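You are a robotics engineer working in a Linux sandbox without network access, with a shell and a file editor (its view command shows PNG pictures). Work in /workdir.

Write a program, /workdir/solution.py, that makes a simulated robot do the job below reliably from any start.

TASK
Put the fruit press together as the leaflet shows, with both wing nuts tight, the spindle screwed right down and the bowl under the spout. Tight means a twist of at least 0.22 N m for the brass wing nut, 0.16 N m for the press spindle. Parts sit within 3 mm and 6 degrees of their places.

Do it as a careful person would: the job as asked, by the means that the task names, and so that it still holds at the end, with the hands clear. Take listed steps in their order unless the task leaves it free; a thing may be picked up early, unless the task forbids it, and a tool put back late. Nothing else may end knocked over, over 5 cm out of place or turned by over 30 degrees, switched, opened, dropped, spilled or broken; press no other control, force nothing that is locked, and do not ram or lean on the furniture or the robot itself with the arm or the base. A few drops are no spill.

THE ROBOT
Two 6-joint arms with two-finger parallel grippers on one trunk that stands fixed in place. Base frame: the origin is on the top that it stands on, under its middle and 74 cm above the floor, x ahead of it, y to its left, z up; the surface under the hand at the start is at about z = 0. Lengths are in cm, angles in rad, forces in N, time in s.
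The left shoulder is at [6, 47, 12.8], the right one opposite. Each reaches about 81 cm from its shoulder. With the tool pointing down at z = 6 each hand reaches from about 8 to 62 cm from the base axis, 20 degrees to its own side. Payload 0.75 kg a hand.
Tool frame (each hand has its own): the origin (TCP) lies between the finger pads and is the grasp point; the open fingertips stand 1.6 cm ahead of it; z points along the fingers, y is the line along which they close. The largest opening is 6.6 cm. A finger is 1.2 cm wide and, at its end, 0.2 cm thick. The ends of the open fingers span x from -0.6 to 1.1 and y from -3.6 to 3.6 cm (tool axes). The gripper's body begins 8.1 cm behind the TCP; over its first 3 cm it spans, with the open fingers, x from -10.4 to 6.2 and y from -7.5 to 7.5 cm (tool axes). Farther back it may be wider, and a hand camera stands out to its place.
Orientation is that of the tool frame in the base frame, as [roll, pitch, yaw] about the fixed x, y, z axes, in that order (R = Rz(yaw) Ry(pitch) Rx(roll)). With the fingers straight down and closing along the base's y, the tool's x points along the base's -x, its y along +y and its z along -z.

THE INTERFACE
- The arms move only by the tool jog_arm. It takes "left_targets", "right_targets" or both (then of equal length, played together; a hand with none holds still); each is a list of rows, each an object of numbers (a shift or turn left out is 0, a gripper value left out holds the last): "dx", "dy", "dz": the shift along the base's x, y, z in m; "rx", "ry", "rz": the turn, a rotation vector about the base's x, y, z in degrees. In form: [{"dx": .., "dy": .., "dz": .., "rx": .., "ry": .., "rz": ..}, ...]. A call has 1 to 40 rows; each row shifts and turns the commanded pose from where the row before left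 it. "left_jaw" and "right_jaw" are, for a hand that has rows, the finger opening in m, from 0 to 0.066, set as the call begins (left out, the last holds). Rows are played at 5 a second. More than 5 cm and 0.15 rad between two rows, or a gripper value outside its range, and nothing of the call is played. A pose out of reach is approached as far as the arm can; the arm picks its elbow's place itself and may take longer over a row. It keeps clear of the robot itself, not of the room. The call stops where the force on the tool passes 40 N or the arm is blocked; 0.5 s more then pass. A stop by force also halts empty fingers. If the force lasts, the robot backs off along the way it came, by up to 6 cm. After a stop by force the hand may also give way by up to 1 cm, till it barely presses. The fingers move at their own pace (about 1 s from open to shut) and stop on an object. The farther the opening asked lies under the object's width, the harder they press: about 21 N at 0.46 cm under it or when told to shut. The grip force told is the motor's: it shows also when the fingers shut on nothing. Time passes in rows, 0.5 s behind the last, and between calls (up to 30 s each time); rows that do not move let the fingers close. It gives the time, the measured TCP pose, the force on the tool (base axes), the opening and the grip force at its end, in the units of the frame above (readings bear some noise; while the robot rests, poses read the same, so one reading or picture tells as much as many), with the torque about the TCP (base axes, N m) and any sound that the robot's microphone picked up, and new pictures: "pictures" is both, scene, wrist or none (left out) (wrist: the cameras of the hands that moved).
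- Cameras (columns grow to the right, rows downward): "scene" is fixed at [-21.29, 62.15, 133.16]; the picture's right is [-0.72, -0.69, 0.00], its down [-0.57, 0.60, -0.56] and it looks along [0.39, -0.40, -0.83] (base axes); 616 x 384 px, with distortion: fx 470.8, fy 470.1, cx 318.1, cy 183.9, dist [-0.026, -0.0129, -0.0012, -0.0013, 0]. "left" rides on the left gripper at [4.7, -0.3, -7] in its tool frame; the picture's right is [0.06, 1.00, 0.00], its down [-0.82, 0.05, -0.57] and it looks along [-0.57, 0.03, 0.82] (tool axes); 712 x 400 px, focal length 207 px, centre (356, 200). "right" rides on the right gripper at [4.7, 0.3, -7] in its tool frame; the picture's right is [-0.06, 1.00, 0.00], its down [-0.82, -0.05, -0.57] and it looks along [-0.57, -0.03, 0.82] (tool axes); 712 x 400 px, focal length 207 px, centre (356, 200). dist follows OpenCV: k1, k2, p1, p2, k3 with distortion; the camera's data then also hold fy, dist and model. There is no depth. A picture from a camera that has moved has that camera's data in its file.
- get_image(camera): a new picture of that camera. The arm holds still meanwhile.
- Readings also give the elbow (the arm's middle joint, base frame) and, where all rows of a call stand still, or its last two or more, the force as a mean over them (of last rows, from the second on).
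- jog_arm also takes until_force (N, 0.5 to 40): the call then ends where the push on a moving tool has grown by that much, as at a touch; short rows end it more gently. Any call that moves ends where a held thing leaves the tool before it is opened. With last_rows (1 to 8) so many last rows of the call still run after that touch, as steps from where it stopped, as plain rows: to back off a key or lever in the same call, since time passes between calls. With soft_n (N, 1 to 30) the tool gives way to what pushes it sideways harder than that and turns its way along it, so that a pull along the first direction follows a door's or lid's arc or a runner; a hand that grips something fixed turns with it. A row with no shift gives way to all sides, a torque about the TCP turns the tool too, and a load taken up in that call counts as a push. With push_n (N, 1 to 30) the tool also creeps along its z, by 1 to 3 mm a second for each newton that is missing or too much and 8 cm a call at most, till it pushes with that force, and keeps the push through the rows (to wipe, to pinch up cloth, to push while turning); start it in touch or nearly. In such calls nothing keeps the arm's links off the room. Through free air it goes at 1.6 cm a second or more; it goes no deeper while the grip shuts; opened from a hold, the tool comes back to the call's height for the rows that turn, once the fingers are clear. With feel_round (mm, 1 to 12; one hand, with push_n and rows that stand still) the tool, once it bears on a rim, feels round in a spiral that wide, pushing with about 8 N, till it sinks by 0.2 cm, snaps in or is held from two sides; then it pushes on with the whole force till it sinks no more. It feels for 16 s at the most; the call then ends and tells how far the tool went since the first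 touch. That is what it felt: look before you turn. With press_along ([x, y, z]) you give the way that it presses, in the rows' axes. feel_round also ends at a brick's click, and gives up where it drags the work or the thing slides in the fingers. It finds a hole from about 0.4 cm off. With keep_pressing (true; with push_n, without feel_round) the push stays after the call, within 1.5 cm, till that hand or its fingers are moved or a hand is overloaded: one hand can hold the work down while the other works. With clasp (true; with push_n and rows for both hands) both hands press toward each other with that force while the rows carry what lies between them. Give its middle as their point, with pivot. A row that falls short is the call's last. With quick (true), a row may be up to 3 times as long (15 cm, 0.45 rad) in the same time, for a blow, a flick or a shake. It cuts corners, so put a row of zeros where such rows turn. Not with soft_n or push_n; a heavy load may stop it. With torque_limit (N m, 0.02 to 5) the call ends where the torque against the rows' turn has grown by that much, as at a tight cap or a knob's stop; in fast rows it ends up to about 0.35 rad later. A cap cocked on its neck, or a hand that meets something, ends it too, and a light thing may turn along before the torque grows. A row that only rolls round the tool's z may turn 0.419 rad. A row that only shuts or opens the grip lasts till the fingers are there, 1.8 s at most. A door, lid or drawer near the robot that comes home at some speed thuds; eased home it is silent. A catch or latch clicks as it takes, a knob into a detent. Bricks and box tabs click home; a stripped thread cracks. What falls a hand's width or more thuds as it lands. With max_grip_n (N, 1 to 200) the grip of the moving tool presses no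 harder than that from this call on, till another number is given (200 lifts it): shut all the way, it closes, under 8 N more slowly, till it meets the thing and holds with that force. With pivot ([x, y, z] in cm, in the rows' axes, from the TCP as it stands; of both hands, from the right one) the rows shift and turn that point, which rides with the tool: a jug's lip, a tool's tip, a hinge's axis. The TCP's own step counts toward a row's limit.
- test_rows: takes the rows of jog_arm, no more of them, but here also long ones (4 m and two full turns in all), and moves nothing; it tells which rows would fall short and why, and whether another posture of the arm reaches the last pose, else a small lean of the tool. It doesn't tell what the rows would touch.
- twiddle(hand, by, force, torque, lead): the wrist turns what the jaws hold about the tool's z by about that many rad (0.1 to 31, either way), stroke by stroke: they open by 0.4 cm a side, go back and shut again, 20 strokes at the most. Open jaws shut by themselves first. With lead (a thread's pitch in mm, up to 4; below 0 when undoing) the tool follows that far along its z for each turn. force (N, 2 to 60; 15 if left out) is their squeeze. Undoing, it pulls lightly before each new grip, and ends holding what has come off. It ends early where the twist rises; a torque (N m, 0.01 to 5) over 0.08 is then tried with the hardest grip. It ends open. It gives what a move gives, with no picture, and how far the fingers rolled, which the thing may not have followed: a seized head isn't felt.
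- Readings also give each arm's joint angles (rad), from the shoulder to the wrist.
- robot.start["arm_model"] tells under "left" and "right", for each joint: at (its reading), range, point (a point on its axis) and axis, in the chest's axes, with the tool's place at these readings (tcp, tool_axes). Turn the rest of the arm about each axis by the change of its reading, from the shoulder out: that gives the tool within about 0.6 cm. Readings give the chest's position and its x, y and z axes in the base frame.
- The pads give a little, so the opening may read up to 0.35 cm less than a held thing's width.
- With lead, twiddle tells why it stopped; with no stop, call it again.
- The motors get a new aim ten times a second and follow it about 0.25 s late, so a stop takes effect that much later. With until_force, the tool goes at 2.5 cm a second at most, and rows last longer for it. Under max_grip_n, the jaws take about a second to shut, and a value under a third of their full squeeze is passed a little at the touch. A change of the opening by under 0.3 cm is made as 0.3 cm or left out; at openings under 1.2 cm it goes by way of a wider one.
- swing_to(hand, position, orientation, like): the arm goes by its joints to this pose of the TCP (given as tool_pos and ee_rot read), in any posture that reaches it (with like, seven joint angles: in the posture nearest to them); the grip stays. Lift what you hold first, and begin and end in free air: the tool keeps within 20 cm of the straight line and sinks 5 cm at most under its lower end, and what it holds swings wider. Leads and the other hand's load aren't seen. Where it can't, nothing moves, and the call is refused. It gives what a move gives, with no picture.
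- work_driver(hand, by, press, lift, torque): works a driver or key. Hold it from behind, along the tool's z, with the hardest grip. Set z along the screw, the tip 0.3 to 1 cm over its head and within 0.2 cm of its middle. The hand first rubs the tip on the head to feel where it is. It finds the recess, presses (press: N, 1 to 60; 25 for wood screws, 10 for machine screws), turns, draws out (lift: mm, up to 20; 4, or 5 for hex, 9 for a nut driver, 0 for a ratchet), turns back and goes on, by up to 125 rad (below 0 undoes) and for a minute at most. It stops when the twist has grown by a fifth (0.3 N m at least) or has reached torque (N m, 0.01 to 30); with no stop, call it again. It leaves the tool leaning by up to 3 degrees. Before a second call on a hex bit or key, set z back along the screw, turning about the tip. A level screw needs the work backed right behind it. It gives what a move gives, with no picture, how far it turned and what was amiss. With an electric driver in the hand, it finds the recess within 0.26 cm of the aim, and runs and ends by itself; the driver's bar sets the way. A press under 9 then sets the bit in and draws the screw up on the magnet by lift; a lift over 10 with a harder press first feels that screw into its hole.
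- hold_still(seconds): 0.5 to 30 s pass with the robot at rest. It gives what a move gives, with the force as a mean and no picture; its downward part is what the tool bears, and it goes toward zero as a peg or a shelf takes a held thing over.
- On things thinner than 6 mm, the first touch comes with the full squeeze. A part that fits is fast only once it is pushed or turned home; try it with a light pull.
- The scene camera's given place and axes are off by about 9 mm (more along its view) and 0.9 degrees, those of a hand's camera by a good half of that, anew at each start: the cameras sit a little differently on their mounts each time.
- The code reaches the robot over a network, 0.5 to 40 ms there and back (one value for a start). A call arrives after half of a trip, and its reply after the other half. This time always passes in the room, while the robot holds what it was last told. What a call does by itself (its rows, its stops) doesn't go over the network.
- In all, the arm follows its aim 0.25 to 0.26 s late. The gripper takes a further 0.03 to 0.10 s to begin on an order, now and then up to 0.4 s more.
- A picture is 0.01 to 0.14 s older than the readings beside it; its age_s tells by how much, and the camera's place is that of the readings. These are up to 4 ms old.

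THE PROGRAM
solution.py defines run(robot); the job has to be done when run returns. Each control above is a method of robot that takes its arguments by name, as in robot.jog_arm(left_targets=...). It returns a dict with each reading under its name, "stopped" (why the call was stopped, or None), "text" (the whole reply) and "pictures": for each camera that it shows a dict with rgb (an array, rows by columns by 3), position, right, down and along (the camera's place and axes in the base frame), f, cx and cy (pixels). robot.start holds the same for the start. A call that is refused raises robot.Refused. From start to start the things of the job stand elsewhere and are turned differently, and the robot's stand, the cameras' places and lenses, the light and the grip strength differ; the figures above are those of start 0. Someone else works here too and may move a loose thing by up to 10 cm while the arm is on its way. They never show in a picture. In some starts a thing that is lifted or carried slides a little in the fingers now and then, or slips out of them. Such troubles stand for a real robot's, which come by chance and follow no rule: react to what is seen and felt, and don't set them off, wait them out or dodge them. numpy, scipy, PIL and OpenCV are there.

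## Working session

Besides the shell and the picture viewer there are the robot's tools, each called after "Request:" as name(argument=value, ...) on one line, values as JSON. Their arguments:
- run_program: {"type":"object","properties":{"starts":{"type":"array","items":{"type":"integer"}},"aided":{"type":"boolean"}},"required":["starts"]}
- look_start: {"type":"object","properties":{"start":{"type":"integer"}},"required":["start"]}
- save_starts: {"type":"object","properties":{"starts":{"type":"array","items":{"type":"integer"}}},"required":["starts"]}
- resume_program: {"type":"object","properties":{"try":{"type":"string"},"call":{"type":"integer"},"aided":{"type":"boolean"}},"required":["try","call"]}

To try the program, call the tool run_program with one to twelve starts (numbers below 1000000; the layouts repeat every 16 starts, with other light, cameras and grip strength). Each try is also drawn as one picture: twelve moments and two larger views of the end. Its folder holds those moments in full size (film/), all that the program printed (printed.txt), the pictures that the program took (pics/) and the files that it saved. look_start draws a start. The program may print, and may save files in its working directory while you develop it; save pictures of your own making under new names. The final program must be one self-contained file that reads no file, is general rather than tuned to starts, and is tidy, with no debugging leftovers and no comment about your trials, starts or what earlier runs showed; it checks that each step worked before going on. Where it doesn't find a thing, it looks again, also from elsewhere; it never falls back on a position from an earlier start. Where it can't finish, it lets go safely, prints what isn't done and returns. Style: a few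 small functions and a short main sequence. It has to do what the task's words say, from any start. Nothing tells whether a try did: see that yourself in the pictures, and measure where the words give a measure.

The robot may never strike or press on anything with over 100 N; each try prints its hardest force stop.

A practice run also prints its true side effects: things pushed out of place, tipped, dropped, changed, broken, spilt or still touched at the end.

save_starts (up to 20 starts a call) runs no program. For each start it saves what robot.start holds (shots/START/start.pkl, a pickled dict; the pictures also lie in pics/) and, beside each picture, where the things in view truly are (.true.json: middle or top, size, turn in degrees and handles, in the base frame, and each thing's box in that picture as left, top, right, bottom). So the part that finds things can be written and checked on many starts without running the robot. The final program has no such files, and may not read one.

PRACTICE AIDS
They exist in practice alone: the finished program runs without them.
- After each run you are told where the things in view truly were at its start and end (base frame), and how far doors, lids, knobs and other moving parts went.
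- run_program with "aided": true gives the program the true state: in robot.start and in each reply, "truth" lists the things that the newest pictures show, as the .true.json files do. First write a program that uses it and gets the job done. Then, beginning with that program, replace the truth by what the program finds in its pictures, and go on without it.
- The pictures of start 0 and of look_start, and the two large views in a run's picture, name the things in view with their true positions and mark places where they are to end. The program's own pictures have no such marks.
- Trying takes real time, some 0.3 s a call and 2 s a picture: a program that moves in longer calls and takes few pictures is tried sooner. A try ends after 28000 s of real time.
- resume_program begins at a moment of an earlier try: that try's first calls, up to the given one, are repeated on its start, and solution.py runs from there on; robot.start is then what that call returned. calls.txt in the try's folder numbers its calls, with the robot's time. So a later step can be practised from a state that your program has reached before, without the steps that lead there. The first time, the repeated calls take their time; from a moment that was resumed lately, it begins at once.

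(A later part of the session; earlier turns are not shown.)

```bash
cd /workdir; ls; ls dev; wc -l dev/*.py; ls runs | tail -30
```

```text
dev
pics
runs
shots
solution.py
solution_explore1.py
start0
v
vz.py
__pycache__
all0.pkl
all1.pkl
all10.pkl
all11.pkl
all12.pkl
all13.pkl
all14.pkl
all15.pkl
all2.pkl
all3.pkl
all4.pkl
all5.pkl
all6.pkl
all7.pkl
all8.pkl
all9.pkl
arm.py
ba.py
c1.py
c2.py
c3.py
cal0.pkl
cal1.pkl
cal10.pkl
cal11.pkl
cal12.pkl
cal13.pkl
cal14.pkl
cal15.pkl
cal2.pkl
cal3.pkl
cal4.pkl
cal5.pkl
cal6.pkl
cal7.pkl
cal8.pkl
cal9.pkl
data.py
dbg.py
exp.py
exp_full.py
eye.py
f0.py
f1.py
f2.pkl
f2.py
f3.py
h1.py
hands.py
j1.py
j2.py
job.py
k1.py
k2.py
lab.py
lg.py
m1.pkl
m1.py
m2.pkl
m2.py
m3.pkl
m3.py
models0.py
o1
o2
old.py
parts.py
plan.py
rec.py
s1.py
sh.py
sight.py
t1.py
t10.py
t11.py
t2.py
t3.py
t4.py
t5.py
t6.py
t7.py
t8.py
t9.py
tints.pkl
vw.py
w0.pkl
w1.pkl
w10.pkl
w11.pkl
w12.pkl
w13.pkl
w14.pkl
w15.pkl
w2.pkl
w3.pkl
w4.pkl
w5.pkl
w6.pkl
w7.pkl
w8.pkl
w9.pkl
   217 dev/arm.py
    78 dev/ba.py
    19 dev/c1.py
    39 dev/c2.py
    19 dev/c3.py
     9 dev/data.py
    32 dev/dbg.py
    22 dev/exp.py
    13 dev/exp_full.py
   306 dev/eye.py
    11 dev/f0.py
    27 dev/f1.py
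    20 dev/f2.py
    13 dev/f3.py
    18 dev/h1.py
   203 dev/hands.py
    22 dev/j1.py
    14 dev/j2.py
   149 dev/job.py
    31 dev/k1.py
    17 dev/k2.py
    40 dev/lab.py
     7 dev/lg.py
     9 dev/m1.py
    26 dev/m2.py
    23 dev/m3.py
    60 dev/models0.py
    24 dev/old.py
   103 dev/parts.py
   180 dev/plan.py
    12 dev/rec.py
    18 dev/s1.py
     8 dev/sh.py
   202 dev/sight.py
    20 dev/t1.py
    10 dev/t10.py
    16 dev/t11.py
    18 dev/t2.py
     7 dev/t3.py
    18 dev/t4.py
    15 dev/t5.py
    11 dev/t6.py
    29 dev/t7.py
    20 dev/t8.py
     9 dev/t9.py
    26 dev/vw.py
  2190 total
008_start2
008_start3
008_start4
008_start5
008_start6
008_start7
009_start10
009_start11
009_start12
009_start13
009_start14
009_start15
009_start8
009_start9
010_start0
011_start0
012_start0
013_start0
014_start0
015_start13
016_start13
017_start13
018_start13
018_start20
018_start38
019_start13
020_start13
021_start13
022_start13
023_start13
```

```bash
cd /workdir/dev; cat eye.py parts.py
```

```text
import cv2
import numpy as np
from scipy.spatial.transform import Rotation

# ---------------------------------------------------------------- poses (4 x 4, cm)


def pose(p=(0, 0, 0), R=None):
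    T = np.eye(4)
    T[:3, 3] = p
    if R is not None:
        T[:3, :3] = R
    return T


def turn(axis, deg):
    return pose(R=Rotation.from_euler(axis, deg, degrees=True).as_matrix())


def at(x=0.0, y=0.0, z=0.0, yaw=0.0):
    return pose((x, y, z)) @ turn('z', yaw)


def inv(T):
    return pose(-T[:3, :3].T @ T[:3, 3], T[:3, :3].T)


def put(T, pts):
    return np.asarray(pts, float) @ T[:3, :3].T + T[:3, 3]


def nudge(d):
    """The pose of a small step: three shifts and a rotation vector."""
    return pose(d[:3], Rotation.from_rotvec(d[3:]).as_matrix())


def step_of(T):
    return np.r_[T[:3, 3], Rotation.from_matrix(T[:3, :3]).as_rotvec()]


def unit(v):
    return v / (np.linalg.norm(v, axis=-1, keepdims=True) + 1e-12)


def yaw_of(T):
    return np.degrees(np.arctan2(T[1, 0], T[0, 0]))


# ---------------------------------------------------------------- shapes: convex solids and their edges

ANY, RED, WOOD, BROWN, BLACK, STEEL, BRASS, CLAY, GREEN = range(9)


def ngon(r, n, z, phase=0.0):
    a = np.radians(phase) + np.arange(n) * 2 * np.pi / n
    return np.c_[r * np.cos(a), r * np.sin(a), np.full(n, float(z))]


def solid(low, high, stuff, T=None, smooth=False, hollow=False, body=True, rims=(1, 1), seams=True):
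    """The frustum between two polygons. A hollow one is the wall of a hole."""
    low, high = (put(np.eye(4) if T is None else T, p) for p in (low, high))
    n, nxt = len(low), np.roll(np.arange(len(low)), -1)
    side = unit(np.cross(low[nxt] + high[nxt] - low - high, high + high[nxt] - low - low[nxt]))
    up = unit(np.cross(high, high[nxt]).sum(0))
    down = -unit(np.cross(low, low[nxt]).sum(0))
    planes = np.r_[np.c_[side, (side * low).sum(1)], [[*up, up @ high[0]], [*down, down @ low[0]]]]
    side = -side if hollow else side
    groups = [(rims[0], low, low[nxt], side, np.tile(down, (n, 1)), 1),
              (rims[1], high, high[nxt], side, np.tile(up, (n, 1)), 1),
              (seams, low[nxt], high[nxt], side, side[nxt], not smooth)]
    edges = [np.c_[a, b, f, g, np.full(n, sharp), np.full(n, stuff)] for on, a, b, f, g, sharp in groups if on]
    return [dict(edges=np.vstack(edges + [np.zeros((0, 14))]), stuff=stuff, corners=np.r_[low, high],
                 planes=planes if body and not hollow else None)]


def box(sx, sy, z0, z1, stuff, T=None, **kw):
    c = np.array([[1, -1], [1, 1], [-1, 1], [-1, -1]]) * [sx / 2, sy / 2]
    return solid(np.c_[c, [z0] * 4], np.c_[c, [z1] * 4], stuff, T, **kw)


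def rod(r0, r1, z0, z1, stuff, T=None, n=24, **kw):
    return solid(ngon(r0, n, z0), ngon(r1, n, z1), stuff, T, smooth=True, **kw)


def ring(r_in, r_out, z0, z1, stuff, n=24, phase=0.0, T=None, smooth=True, rims=(1, 1)):
    i0, i1, o0, o1 = (ngon(r, n, z, phase) for r in (r_in, r_out) for z in (z0, z1))
    parts = solid(o0, o1, stuff, T, smooth, body=False, rims=rims)
    parts += solid(i0, i1, stuff, T, hollow=True, seams=False, rims=rims)
    for k in range(n):
        low, high = ([i[k - 1], o[k - 1], o[k], i[k]] for i, o in ((i0, o0), (i1, o1)))
        parts += solid(low, high, stuff, T, rims=(0, 0), seams=False)
    return parts


class Shape:
    def __init__(self, parts):
        self.edges = np.vstack([p['edges'] for p in parts])
        self.corners = np.vstack([p['corners'] for p in parts])
        self.solids = [p for p in parts if p['planes'] is not None]
        self.planes = np.tile([0.0, 0, 0, 1], (len(self.solids), max(len(p['planes']) for p in self.solids), 1))
        for row, p in zip(self.planes, self.solids):
            row[:len(p['planes'])] = p['planes']
        self.stuff = np.array([p['stuff'] for p in self.solids])
        self.centres = np.array([(p['corners'].min(0) + p['corners'].max(0)) / 2 for p in self.solids])
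        self.radii = np.array([np.linalg.norm(p['corners'] - c, axis=1).max()
                               for p, c in zip(self.solids, self.centres)])

    def cast(self, eye, rays):
        """Distance and stuff of the first solid along each unit ray."""
        far, stuff = np.full(len(rays), 1e3), np.zeros(len(rays), int)
        to = self.centres - eye
        along = rays @ to.T
        i, k = np.nonzero(((to * to).sum(1) - along ** 2 < self.radii ** 2) & (along > -self.radii))
        slope = np.einsum('pkj,pj->pk', self.planes[k, :, :3], rays[i])
        t = (self.planes[:, :, 3] - self.planes[:, :, :3] @ eye)[k] / np.where(abs(slope) < 1e-9, 1e-9, slope)
        enter = np.where(slope < -1e-9, t, 0).max(1, initial=0)
        hit = enter < np.where(slope < -1e-9, 1e3, t).min(1, initial=1e3)
        order = np.argsort(-enter[hit])
        far[i[hit][order]], stuff[i[hit][order]] = enter[hit][order], self.stuff[k[hit][order]]
        return far, stuff


# ---------------------------------------------------------------- pictures

TINTS = [  # stuff, weight, mean and spread of the tint against the table's
    (RED, 1, (1.55, 0.1, -1.0), (0.3, 0.11, 0.6)),
    (WOOD, 1, (0.42, -0.3, -0.1), (0.06, 0.08, 0.35)),
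    (WOOD, 0.4, (0.54, -0.5, -1.1), (0.08, 0.12, 0.5)),
    (BROWN, 1, (0.7, -0.36, -0.8), (0.09, 0.14, 0.5)),
    (BROWN, 0.3, (0.52, -0.1, -0.4), (0.1, 0.1, 0.3)),
    (BLACK, 1, (0.16, 0.14, -1.7), (0.08, 0.1, 0.55)),
    (STEEL, 0.7, (0.17, 0.1, -0.2), (0.08, 0.12, 0.55)),
    (BRASS, 0.7, (0.44, -0.7, -0.7), (0.13, 0.25, 0.75)),
    (CLAY, 0.7, (0.65, -0.25, -0.2), (0.22, 0.2, 0.45)),
    (GREEN, 2, (0.0, 0.0, -0.1), (0.05, 0.06, 0.4))]
TINT_LOW, TINT_STEP = np.array([-0.4, -1.6, -3.0]), np.array([0.035, 0.035, 0.065])


def chance_table():
    tint = np.moveaxis(np.mgrid[:64, :64, :64], 0, -1) * TINT_STEP + TINT_LOW
    like = np.zeros((64, 64, 64, 9))
    for stuff, weight, mean, spread in TINTS:
        like[..., stuff] += weight / np.prod(spread) * (1 + (((tint - mean) / spread) ** 2).sum(-1) / 8) ** -5.5
    return (255 * (like / like.max(-1, keepdims=True)) ** 0.6).astype(np.uint8)


CHANCES = chance_table()


class View:
    """A picture with the pose T of its camera (right, down, along) in the base frame."""

    def __init__(self, picture):
        self.rgb = cv2.GaussianBlur(np.asarray(picture['rgb'], np.float32), (0, 0), 0.6)
        axes = Rotation.from_matrix(np.array([picture[k] for k in ('right', 'down', 'along')], float).T)
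        self.T = pose(picture['position'], axes.as_matrix())
        self.f = np.array([picture['f'], picture.get('fy', picture['f'])])
        self.c = np.array([picture['cx'], picture['cy']]) - 0.5
        self.dist = picture.get('dist', (0, 0))[:2]
        self.size = np.array(self.rgb.shape[1::-1])
        self.blind = np.zeros(self.rgb.shape[:2], np.uint8)
        self.stuff = None

    def tints(self):
        """Red and blue against green, and brightness, all as logarithms."""
        log = np.log(self.rgb + 8)
        return np.stack([log[..., 0] - log[..., 1], log[..., 2] - log[..., 1], log.mean(-1)], -1)

    def paint(self, green):
        """Give each pixel its chances (0 to 255) of being each stuff, by its tint against the table's."""
        cell = np.clip(np.rint((self.tints() - green - TINT_LOW) / TINT_STEP), 0, 63).astype(int)
        self.stuff = CHANCES[cell[..., 0], cell[..., 1], cell[..., 2]]

    def chance(self, uv, stuff=slice(None)):
        u, v = np.moveaxis(np.clip(np.rint(uv), 0, self.size - 1).astype(int), -1, 0)
        return self.stuff[v, u, stuff] / np.float32(255)

    def pixels(self, pts):
        """Where points of the base frame show; far outside if they lie behind the camera."""
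        p = put(inv(self.T), pts)
        xy = np.clip(p[..., :2] / np.maximum(p[..., 2:], 1e-3), -50, 50)
        r2 = np.minimum((xy * xy).sum(-1, keepdims=True), 1.5)
        return xy * (1 + self.dist[0] * r2 + self.dist[1] * r2 * r2) * self.f + self.c

    def rays(self, uv):
        xy = (uv - self.c) / self.f
        r2 = (xy * xy).sum(-1, keepdims=True)
        xy = xy / (1 + self.dist[0] * r2 + self.dist[1] * r2 * r2)
        return unit(np.concatenate([xy, np.ones_like(r2)], -1)) @ self.T[:3, :3].T

    def shows(self, uv, margin=3):
        inside = ((uv >= margin) & (uv <= self.size - 1 - margin)).all(-1)
        u, v = np.moveaxis(np.clip(np.rint(uv), 0, self.size - 1).astype(int), -1, 0)
        return inside & (self.blind[v, u] == 0)

    def cast(self, bodies, rays):
        far, stuff = np.full(len(rays), 1e3), np.zeros(len(rays), int)
        for shape, T in bodies:
            d, s = shape.cast(put(inv(T), self.T[:3, 3]), rays @ T[:3, :3])
            stuff, far = np.where(d < far, s, stuff), np.minimum(d, far)
        return far, stuff


def sample(image, uv):
    maps = uv.reshape(len(uv), -1, 2).astype(np.float32)
    out = cv2.remap(image, maps[..., 0], maps[..., 1], cv2.INTER_LINEAR, borderMode=cv2.BORDER_REPLICATE)
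    return out.reshape(uv.shape[:-1] + image.shape[2:])


def outline(view, shape, T, others=(), gap=4.0):
    """Points on the edges of a shape that the view should show, with the stuff on both their sides."""
    eye = put(inv(T), view.T[:3, 3])
    e = shape.edges
    a, b = e[:, 0:3], e[:, 3:6]
    front = [((eye - a) * e[:, k:k + 3]).sum(1) > 0 for k in (6, 9)]
    index = np.nonzero(np.where(e[:, 12] > 0, front[0] | front[1], front[0] ^ front[1]))[0]
    span = np.linalg.norm(np.cross(unit(a - eye), unit(b - eye))[index], axis=1) * view.f[0]
    count = np.where(span > 1.5, np.ceil(span / gap), 0).astype(int)
    share = (np.arange(count.sum()) - np.repeat(count.cumsum() - count, count) + 0.5) / np.repeat(count, count)
    index = np.repeat(index, count)
    near, far = (np.linalg.norm(end - eye, axis=1)[index] for end in (a, b))
    share = share * near / (share * near + (1 - share) * far)
    local = a[index] + share[:, None] * (b - a)[index]
    pts = put(T, local)
    uv = view.pixels(pts)
    bodies = [(shape, T), *others]
    keep = np.nonzero(view.shows(uv))[0]
    to = pts[keep] - view.T[:3, 3]
    keep = keep[view.cast(bodies, unit(to))[0] > np.linalg.norm(to, axis=1) - 0.08]
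    index, share, local, pts, uv = (x[keep] for x in (index, share, local, pts, uv))
    along = unit(view.pixels(pts + 0.01 * unit((b - a)[index]) @ T[:3, :3].T) - uv)
    normal = along[:, ::-1] * [1, -1]
    sides = view.cast(bodies, view.rays(np.r_[uv - 1.2 * normal, uv + 1.2 * normal]))[1].reshape(2, -1).T
    return dict(index=index, share=share, local=local, uv=uv, normal=normal, sides=sides,
                own=e[index, 13].astype(int))


def find_edges(view, line, reach):
    """For each outline point, the offsets along its normal and the merits of the three likeliest edges."""
    steps = np.arange(-reach - 3, reach + 4.0)
    uv = line['uv'][:, None] + steps[None, :, None] * line['normal'][:, None]
    along = line['normal'][:, None, ::-1] * [1, -1]
    colour = sum(sample(view.rgb, uv + k * along) for k in (-1.2, 0, 1.2)) / 3
    slope = np.linalg.norm(colour[:, 2:] - colour[:, :-2], axis=2)[:, 1:-1]
    left, mid, right = slope[:, :-2], slope[:, 1:-1], slope[:, 2:]
    offset = steps[3:-3] + 0.5 * (left - right) / np.minimum(left + right - 2 * mid, -1e-6)
    contrast = (mid / (np.linalg.norm(colour[:, 3:-3], axis=2) + 60)) ** 2
    merit = contrast / (contrast + 0.1 ** 2) * (mid > left) * (mid >= right) * view.shows(uv[:, 3:-3])
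    merit = merit * agreement(view, line, uv)
    best = np.argsort(-merit, axis=1)[:, :3]
    merit = np.take_along_axis(merit, best, 1)
    return np.where(merit > 0, np.take_along_axis(offset, best, 1), 0), merit


def match(offset, merit, moved, blur):
    """The weighted misfit of each outline point, which has moved along its normal since the search."""
    miss = offset - moved[:, None]
    like = merit * np.exp(-0.5 * (miss / blur) ** 2)
    total = like.sum(1)
    return (like * miss).sum(1) / (total + 1e-9), total / (total + 0.25)


def agreement(view, line, uv):
    """How well the colours on both sides of each candidate edge suit the stuff that should lie there."""
    chance = np.ones((len(uv), uv.shape[1] - 6))
    for stuff, beside in zip(line['sides'].T, (uv[:, 1:-5], uv[:, 5:-1])):
        known = stuff[:, None] != ANY
        p = view.chance(beside, np.where(stuff == ANY, line['own'], stuff)[:, None])
        chance *= np.where(known, 0.2 + 0.8 * np.sqrt(p), 1 - 0.6 * p)
    return chance


def adjust(terms, x, sigma, reaches, centre=0.0):
    """Fit the numbers x to the pictures' edges, held to centre by their spread sigma.

    terms(x) lists (view, camera pose, shape, its pose, other bodies). Returns x, and for each term the count of
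    outline points and of those that found an edge."""
    x, sigma = np.array(x, float), np.asarray(sigma, float)
    for reach in reaches:
        now = terms(x)
        nearby = [terms(x + 1e-3 * sigma * e) for e in np.eye(len(x))]
        found, tally = [], np.zeros((len(now), 2))
        for k, (view, camera, shape, T, others) in enumerate(now):
            view.T = camera
            line = outline(view, shape, T, others)
            if len(line['uv']) < 4:
                continue
            pts = put(T, line['local'])
            pull = np.stack([((view.pixels(pts + 1e-3 * e) - line['uv']) * line['normal']).sum(1)
                             for e in np.eye(3)], 1) / 1e-3 @ T[:3, :3]
            steps = np.array([inv(T) @ camera @ inv(n[k][1]) @ n[k][3] for n in nearby])
            steps = np.c_[steps[:, :3, 3], (steps[:, [2, 0, 1], [1, 2, 0]] - steps[:, [1, 2, 0], [2, 0, 1]]) / 2]
            found.append((k, np.c_[pull, np.cross(line['local'], pull)] @ steps.T / 1e-3, *find_edges(view, line, reach)))
        step, blur = np.zeros(len(x)), max(0.8, reach / 3)
        for _ in range(6):
            H, g = np.eye(len(x)), (centre - x) / sigma - step
            for k, J, offset, merit in found:
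                miss, weight = match(offset, merit, J @ step, blur)
                tally[k] = len(weight), weight.sum()
                weight = weight / blur ** 2 / (1 + len(weight) / 300)
                H, g = H + J.T @ (J * weight[:, None]), g + J.T @ (weight * miss)
            step += np.linalg.solve(H, g)
        x += step * sigma
    for view, camera, *_ in terms(x):
        view.T = camera
    return x, tally
from eye import *

# ---------------------------------------------------------------- the parts, each standing on its own origin

BOARD, FLOOR, POCKET_TOP, POCKET_RING = 1.32, 6.4, 7.76, 6.81
POST, SHOULDER, STUD_TOP, MAT = 11.81, 16.51, 19.24, -12.78
OCTAGON = 1 / np.cos(np.pi / 8)


def press_solids():
    s = box(26.33, 27.76, 0, BOARD, BROWN, at(-3.255))
    s += rod(3.03, 3.03, 1.2, BOARD + 0.02, WOOD, at(MAT), n=32, rims=(0, 1))
    s += ring(8.69, 9.22, FLOOR, 7.4, RED, n=32, rims=(0, 1)) + rod(9.19, 9.22, 5.55, FLOOR, RED, n=32, rims=(1, 0))
    s += box(2.71, 2.18, 5.65, 5.9, RED, at(-10.245))
    for side in (-1, 1):
        for k in range(8):
            pocket = at(yaw=22.5 + 45 * k) @ at(POCKET_RING)
            s += box(0.38, 3.35, FLOOR, POCKET_TOP, RED, pocket @ at(side * 0.88))
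            s += box(1.28, 0.38, FLOOR, POCKET_TOP, RED, pocket @ at(0, side * 2.42))
        post = at(0, side * POST)
        s += rod(0.8, 0.8, 3, SHOULDER, STEEL, post) + rod(0.36, 0.36, SHOULDER, STUD_TOP, STEEL, post, 16, rims=(0, 1))
        s += rod(1.35, 1.47, BOARD, 2, RED, post, rims=(1, 0)) + rod(1.47, 0.95, 2, 3, RED, post, rims=(0, 0))
        s += box(2, 2.5, 6.2, 6.44, RED, at(0, side * 10.15)) + box(2.71, 0.35, 5.9, 6.94, RED, at(-10.245, side * 1.01))
        for x in (-15.03, 8.52):
            s += rod(0.47, 0.47, 1.2, 1.54, STEEL, at(x, side * 12.49), 12, rims=(0, 1), seams=False)
    return s


def bore(r, z0, z1, stuff, T=None, n=12):
    return rod(r, r, z0, z1 + 0.01, stuff, T, n, hollow=True, rims=(0, 1), seams=False)


def both(make):
    return make(np.eye(4)) + make(turn('z', 180))


WING = np.array([[0.86, 0.21], [2.23, 1.09], [2.23, 2.08], [1.41, 2.08], [0.86, 1.19]])
SLOTS = [at(x, y, 0.6) for x in (-6, -2, 2, 6) for y in (-3.3, 3.3)]
SOLIDS = dict(
    press=press_solids(),
    grid=box(10.6, 1.4, 0.77, 1.6, WOOD) + both(lambda T: box(7.14, 1.4, 0.77, 1.6, WOOD, T @ at(0, 3.49))
                                                + box(1.18, 8.8, 0, 0.77, WOOD, T @ at(2.45))),
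    plate=rod(5.8, 5.8, 0, 1.17, WOOD, n=40) + rod(1.57, 1.57, 1.17, 3.8, RED),
    block=box(4.6, 4.6, 0, 2.4, BROWN),
    stave=box(1.2, 4.4, 0, 8, WOOD),
    hoop=ring(6.7 * OCTAGON, 7.85 * OCTAGON, 1.4, 1.7, BLACK, 8, 22.5, smooth=False)
    + ring(7.5 * OCTAGON, 7.85 * OCTAGON, 0, 1.4, BLACK, 8, 22.5, smooth=False, rims=(1, 0)),
    beam=box(27, 3, 0, 1.35, RED) + rod(1.45, 1.45, 1.35, 2.2, BRASS) + bore(0.89, 1.35, 2.2, BRASS, n=24)
    + both(lambda T: bore(0.46, 0, 1.35, RED, T @ at(POST))),
    nut=rod(0.92, 0.92, 0, 1.17, BRASS, n=20) + bore(0.43, 0, 1.17, BRASS)
    + both(lambda T: solid(np.c_[WING, [-0.25] * 5], np.c_[WING, [0.25] * 5], BRASS, T @ turn('x', 90))),
    spindle=rod(0.7, 0.7, 0, 4.95, STEEL, n=16, rims=(1, 0)) + rod(1.1, 1.1, 4.95, 7, STEEL)
    + rod(1.1, 0.9, 7, 7.2, STEEL, rims=(0, 1)) + rod(0.6, 0.6, -4.2, 4.2, BLACK, at(z=6.2) @ turn('y', 90), 16),
    bowl=rod(2.03, 2.63, 0, 0.87, CLAY, rims=(1, 0)) + rod(2.63, 2.77, 0.87, 1.98, CLAY, rims=(0, 0))
    + rod(2.77, 2.8, 1.98, 3.3, CLAY, rims=(0, 1)) + rod(2.51, 2.51, 3, 3.31, STEEL, rims=(0, 1), seams=False),
    rack=box(17, 13.25, 0, 2.2, WOOD),
    stand=box(6, 6, 0, 3, WOOD) + box(1.6, 1.6, 0, 3.01, WOOD, hollow=True, rims=(0, 1), seams=False))
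SOLIDS['leaflet'] = sum((box(18 - k / 2, 43, 0, k + 1, STEEL, at(9 + k / 4)) for k in range(27)), [])
SOLIDS['page'] = box(0.05, 42, 0, 29.7, STEEL, turn('y', 27))
SOLIDS['mast'] = rod(5, 5, 0, 150, BLACK, n=12) + both(lambda T: rod(9, 9, 0, 16, BLACK, at(4) @ T @ at(0, 47), 12))
SOLIDS['sheet'] = box(18, 42, 0, 0.3, STEEL, at(9))
SOLIDS['staves'] = SOLIDS['rack'] + sum((box(1.2, 4.4, 1.6, 8, WOOD, T) for T in SLOTS), [])
SHAPES = {name: Shape(solids) for name, solids in SOLIDS.items()}
TABLE = (Shape(box(400, 400, -1, 0, GREEN)), np.eye(4))


def seats(period, x=0.0, y=0.0, z=0.0, yaw=0.0):
    return [at(x, y, z, yaw + turned) for turned in range(0, 360, period)]


PLACES = dict(  # in the order of the leaflet: for each part its like poses in the press's frame
    grid=[seats(180, z=FLOOR, yaw=90)], plate=[seats(15, z=8)], block=[seats(90, z=11.8)],
    stave=[[at(yaw=22.5 + 45 * k) @ T for T in seats(180, POCKET_RING, z=FLOOR)] for k in range(8)],
    hoop=[seats(45, z=13, yaw=22.5)], beam=[seats(180, z=SHOULDER, yaw=90)],
    nut=[seats(15, y=side * POST, z=18.65) for side in (-1, 1)], spindle=[seats(15, z=18.3)],
    bowl=[seats(15, MAT, z=BOARD)])

FINGER_TIP = np.array([[0.85, 0.02, 1.54], [0.85, 0.06, 1.54], [-0.29, 0.06, 1.54], [-0.29, 0.02, 1.54]])
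FINGER_ROOT = np.array([[1.84, 0.42, -3], [1.84, 1.83, -3], [-1.77, 1.88, -3], [-1.77, 0.42, -3]])


def fingers(width):
    sections = [[((s + [0, width / 2, 0]) * [1, side, 1])[::side] for s in (FINGER_ROOT, FINGER_TIP)] for side in (1, -1)]
    return Shape(sum((solid(root, tip, BLACK, rims=(0, 1)) for root, tip in sections), []))


class Thing:
    def __init__(self, kind, T):
        self.kind, self.shape, self.T = kind, SHAPES[kind], T
        self.placed = False

    @property
    def body(self):
        return self.shape, self.T

    @property
    def middle(self):
        return put(self.T, (self.shape.corners.min(0) + self.shape.corners.max(0)) / 2)

    def covers(self, p):
        """Whether a point lies over or under this thing's bulk."""
        hull = cv2.convexHull(put(self.T, self.shape.corners)[:, :2].astype(np.float32))
        return cv2.pointPolygonTest(hull, (float(p[0]), float(p[1])), True) > -0.4
```

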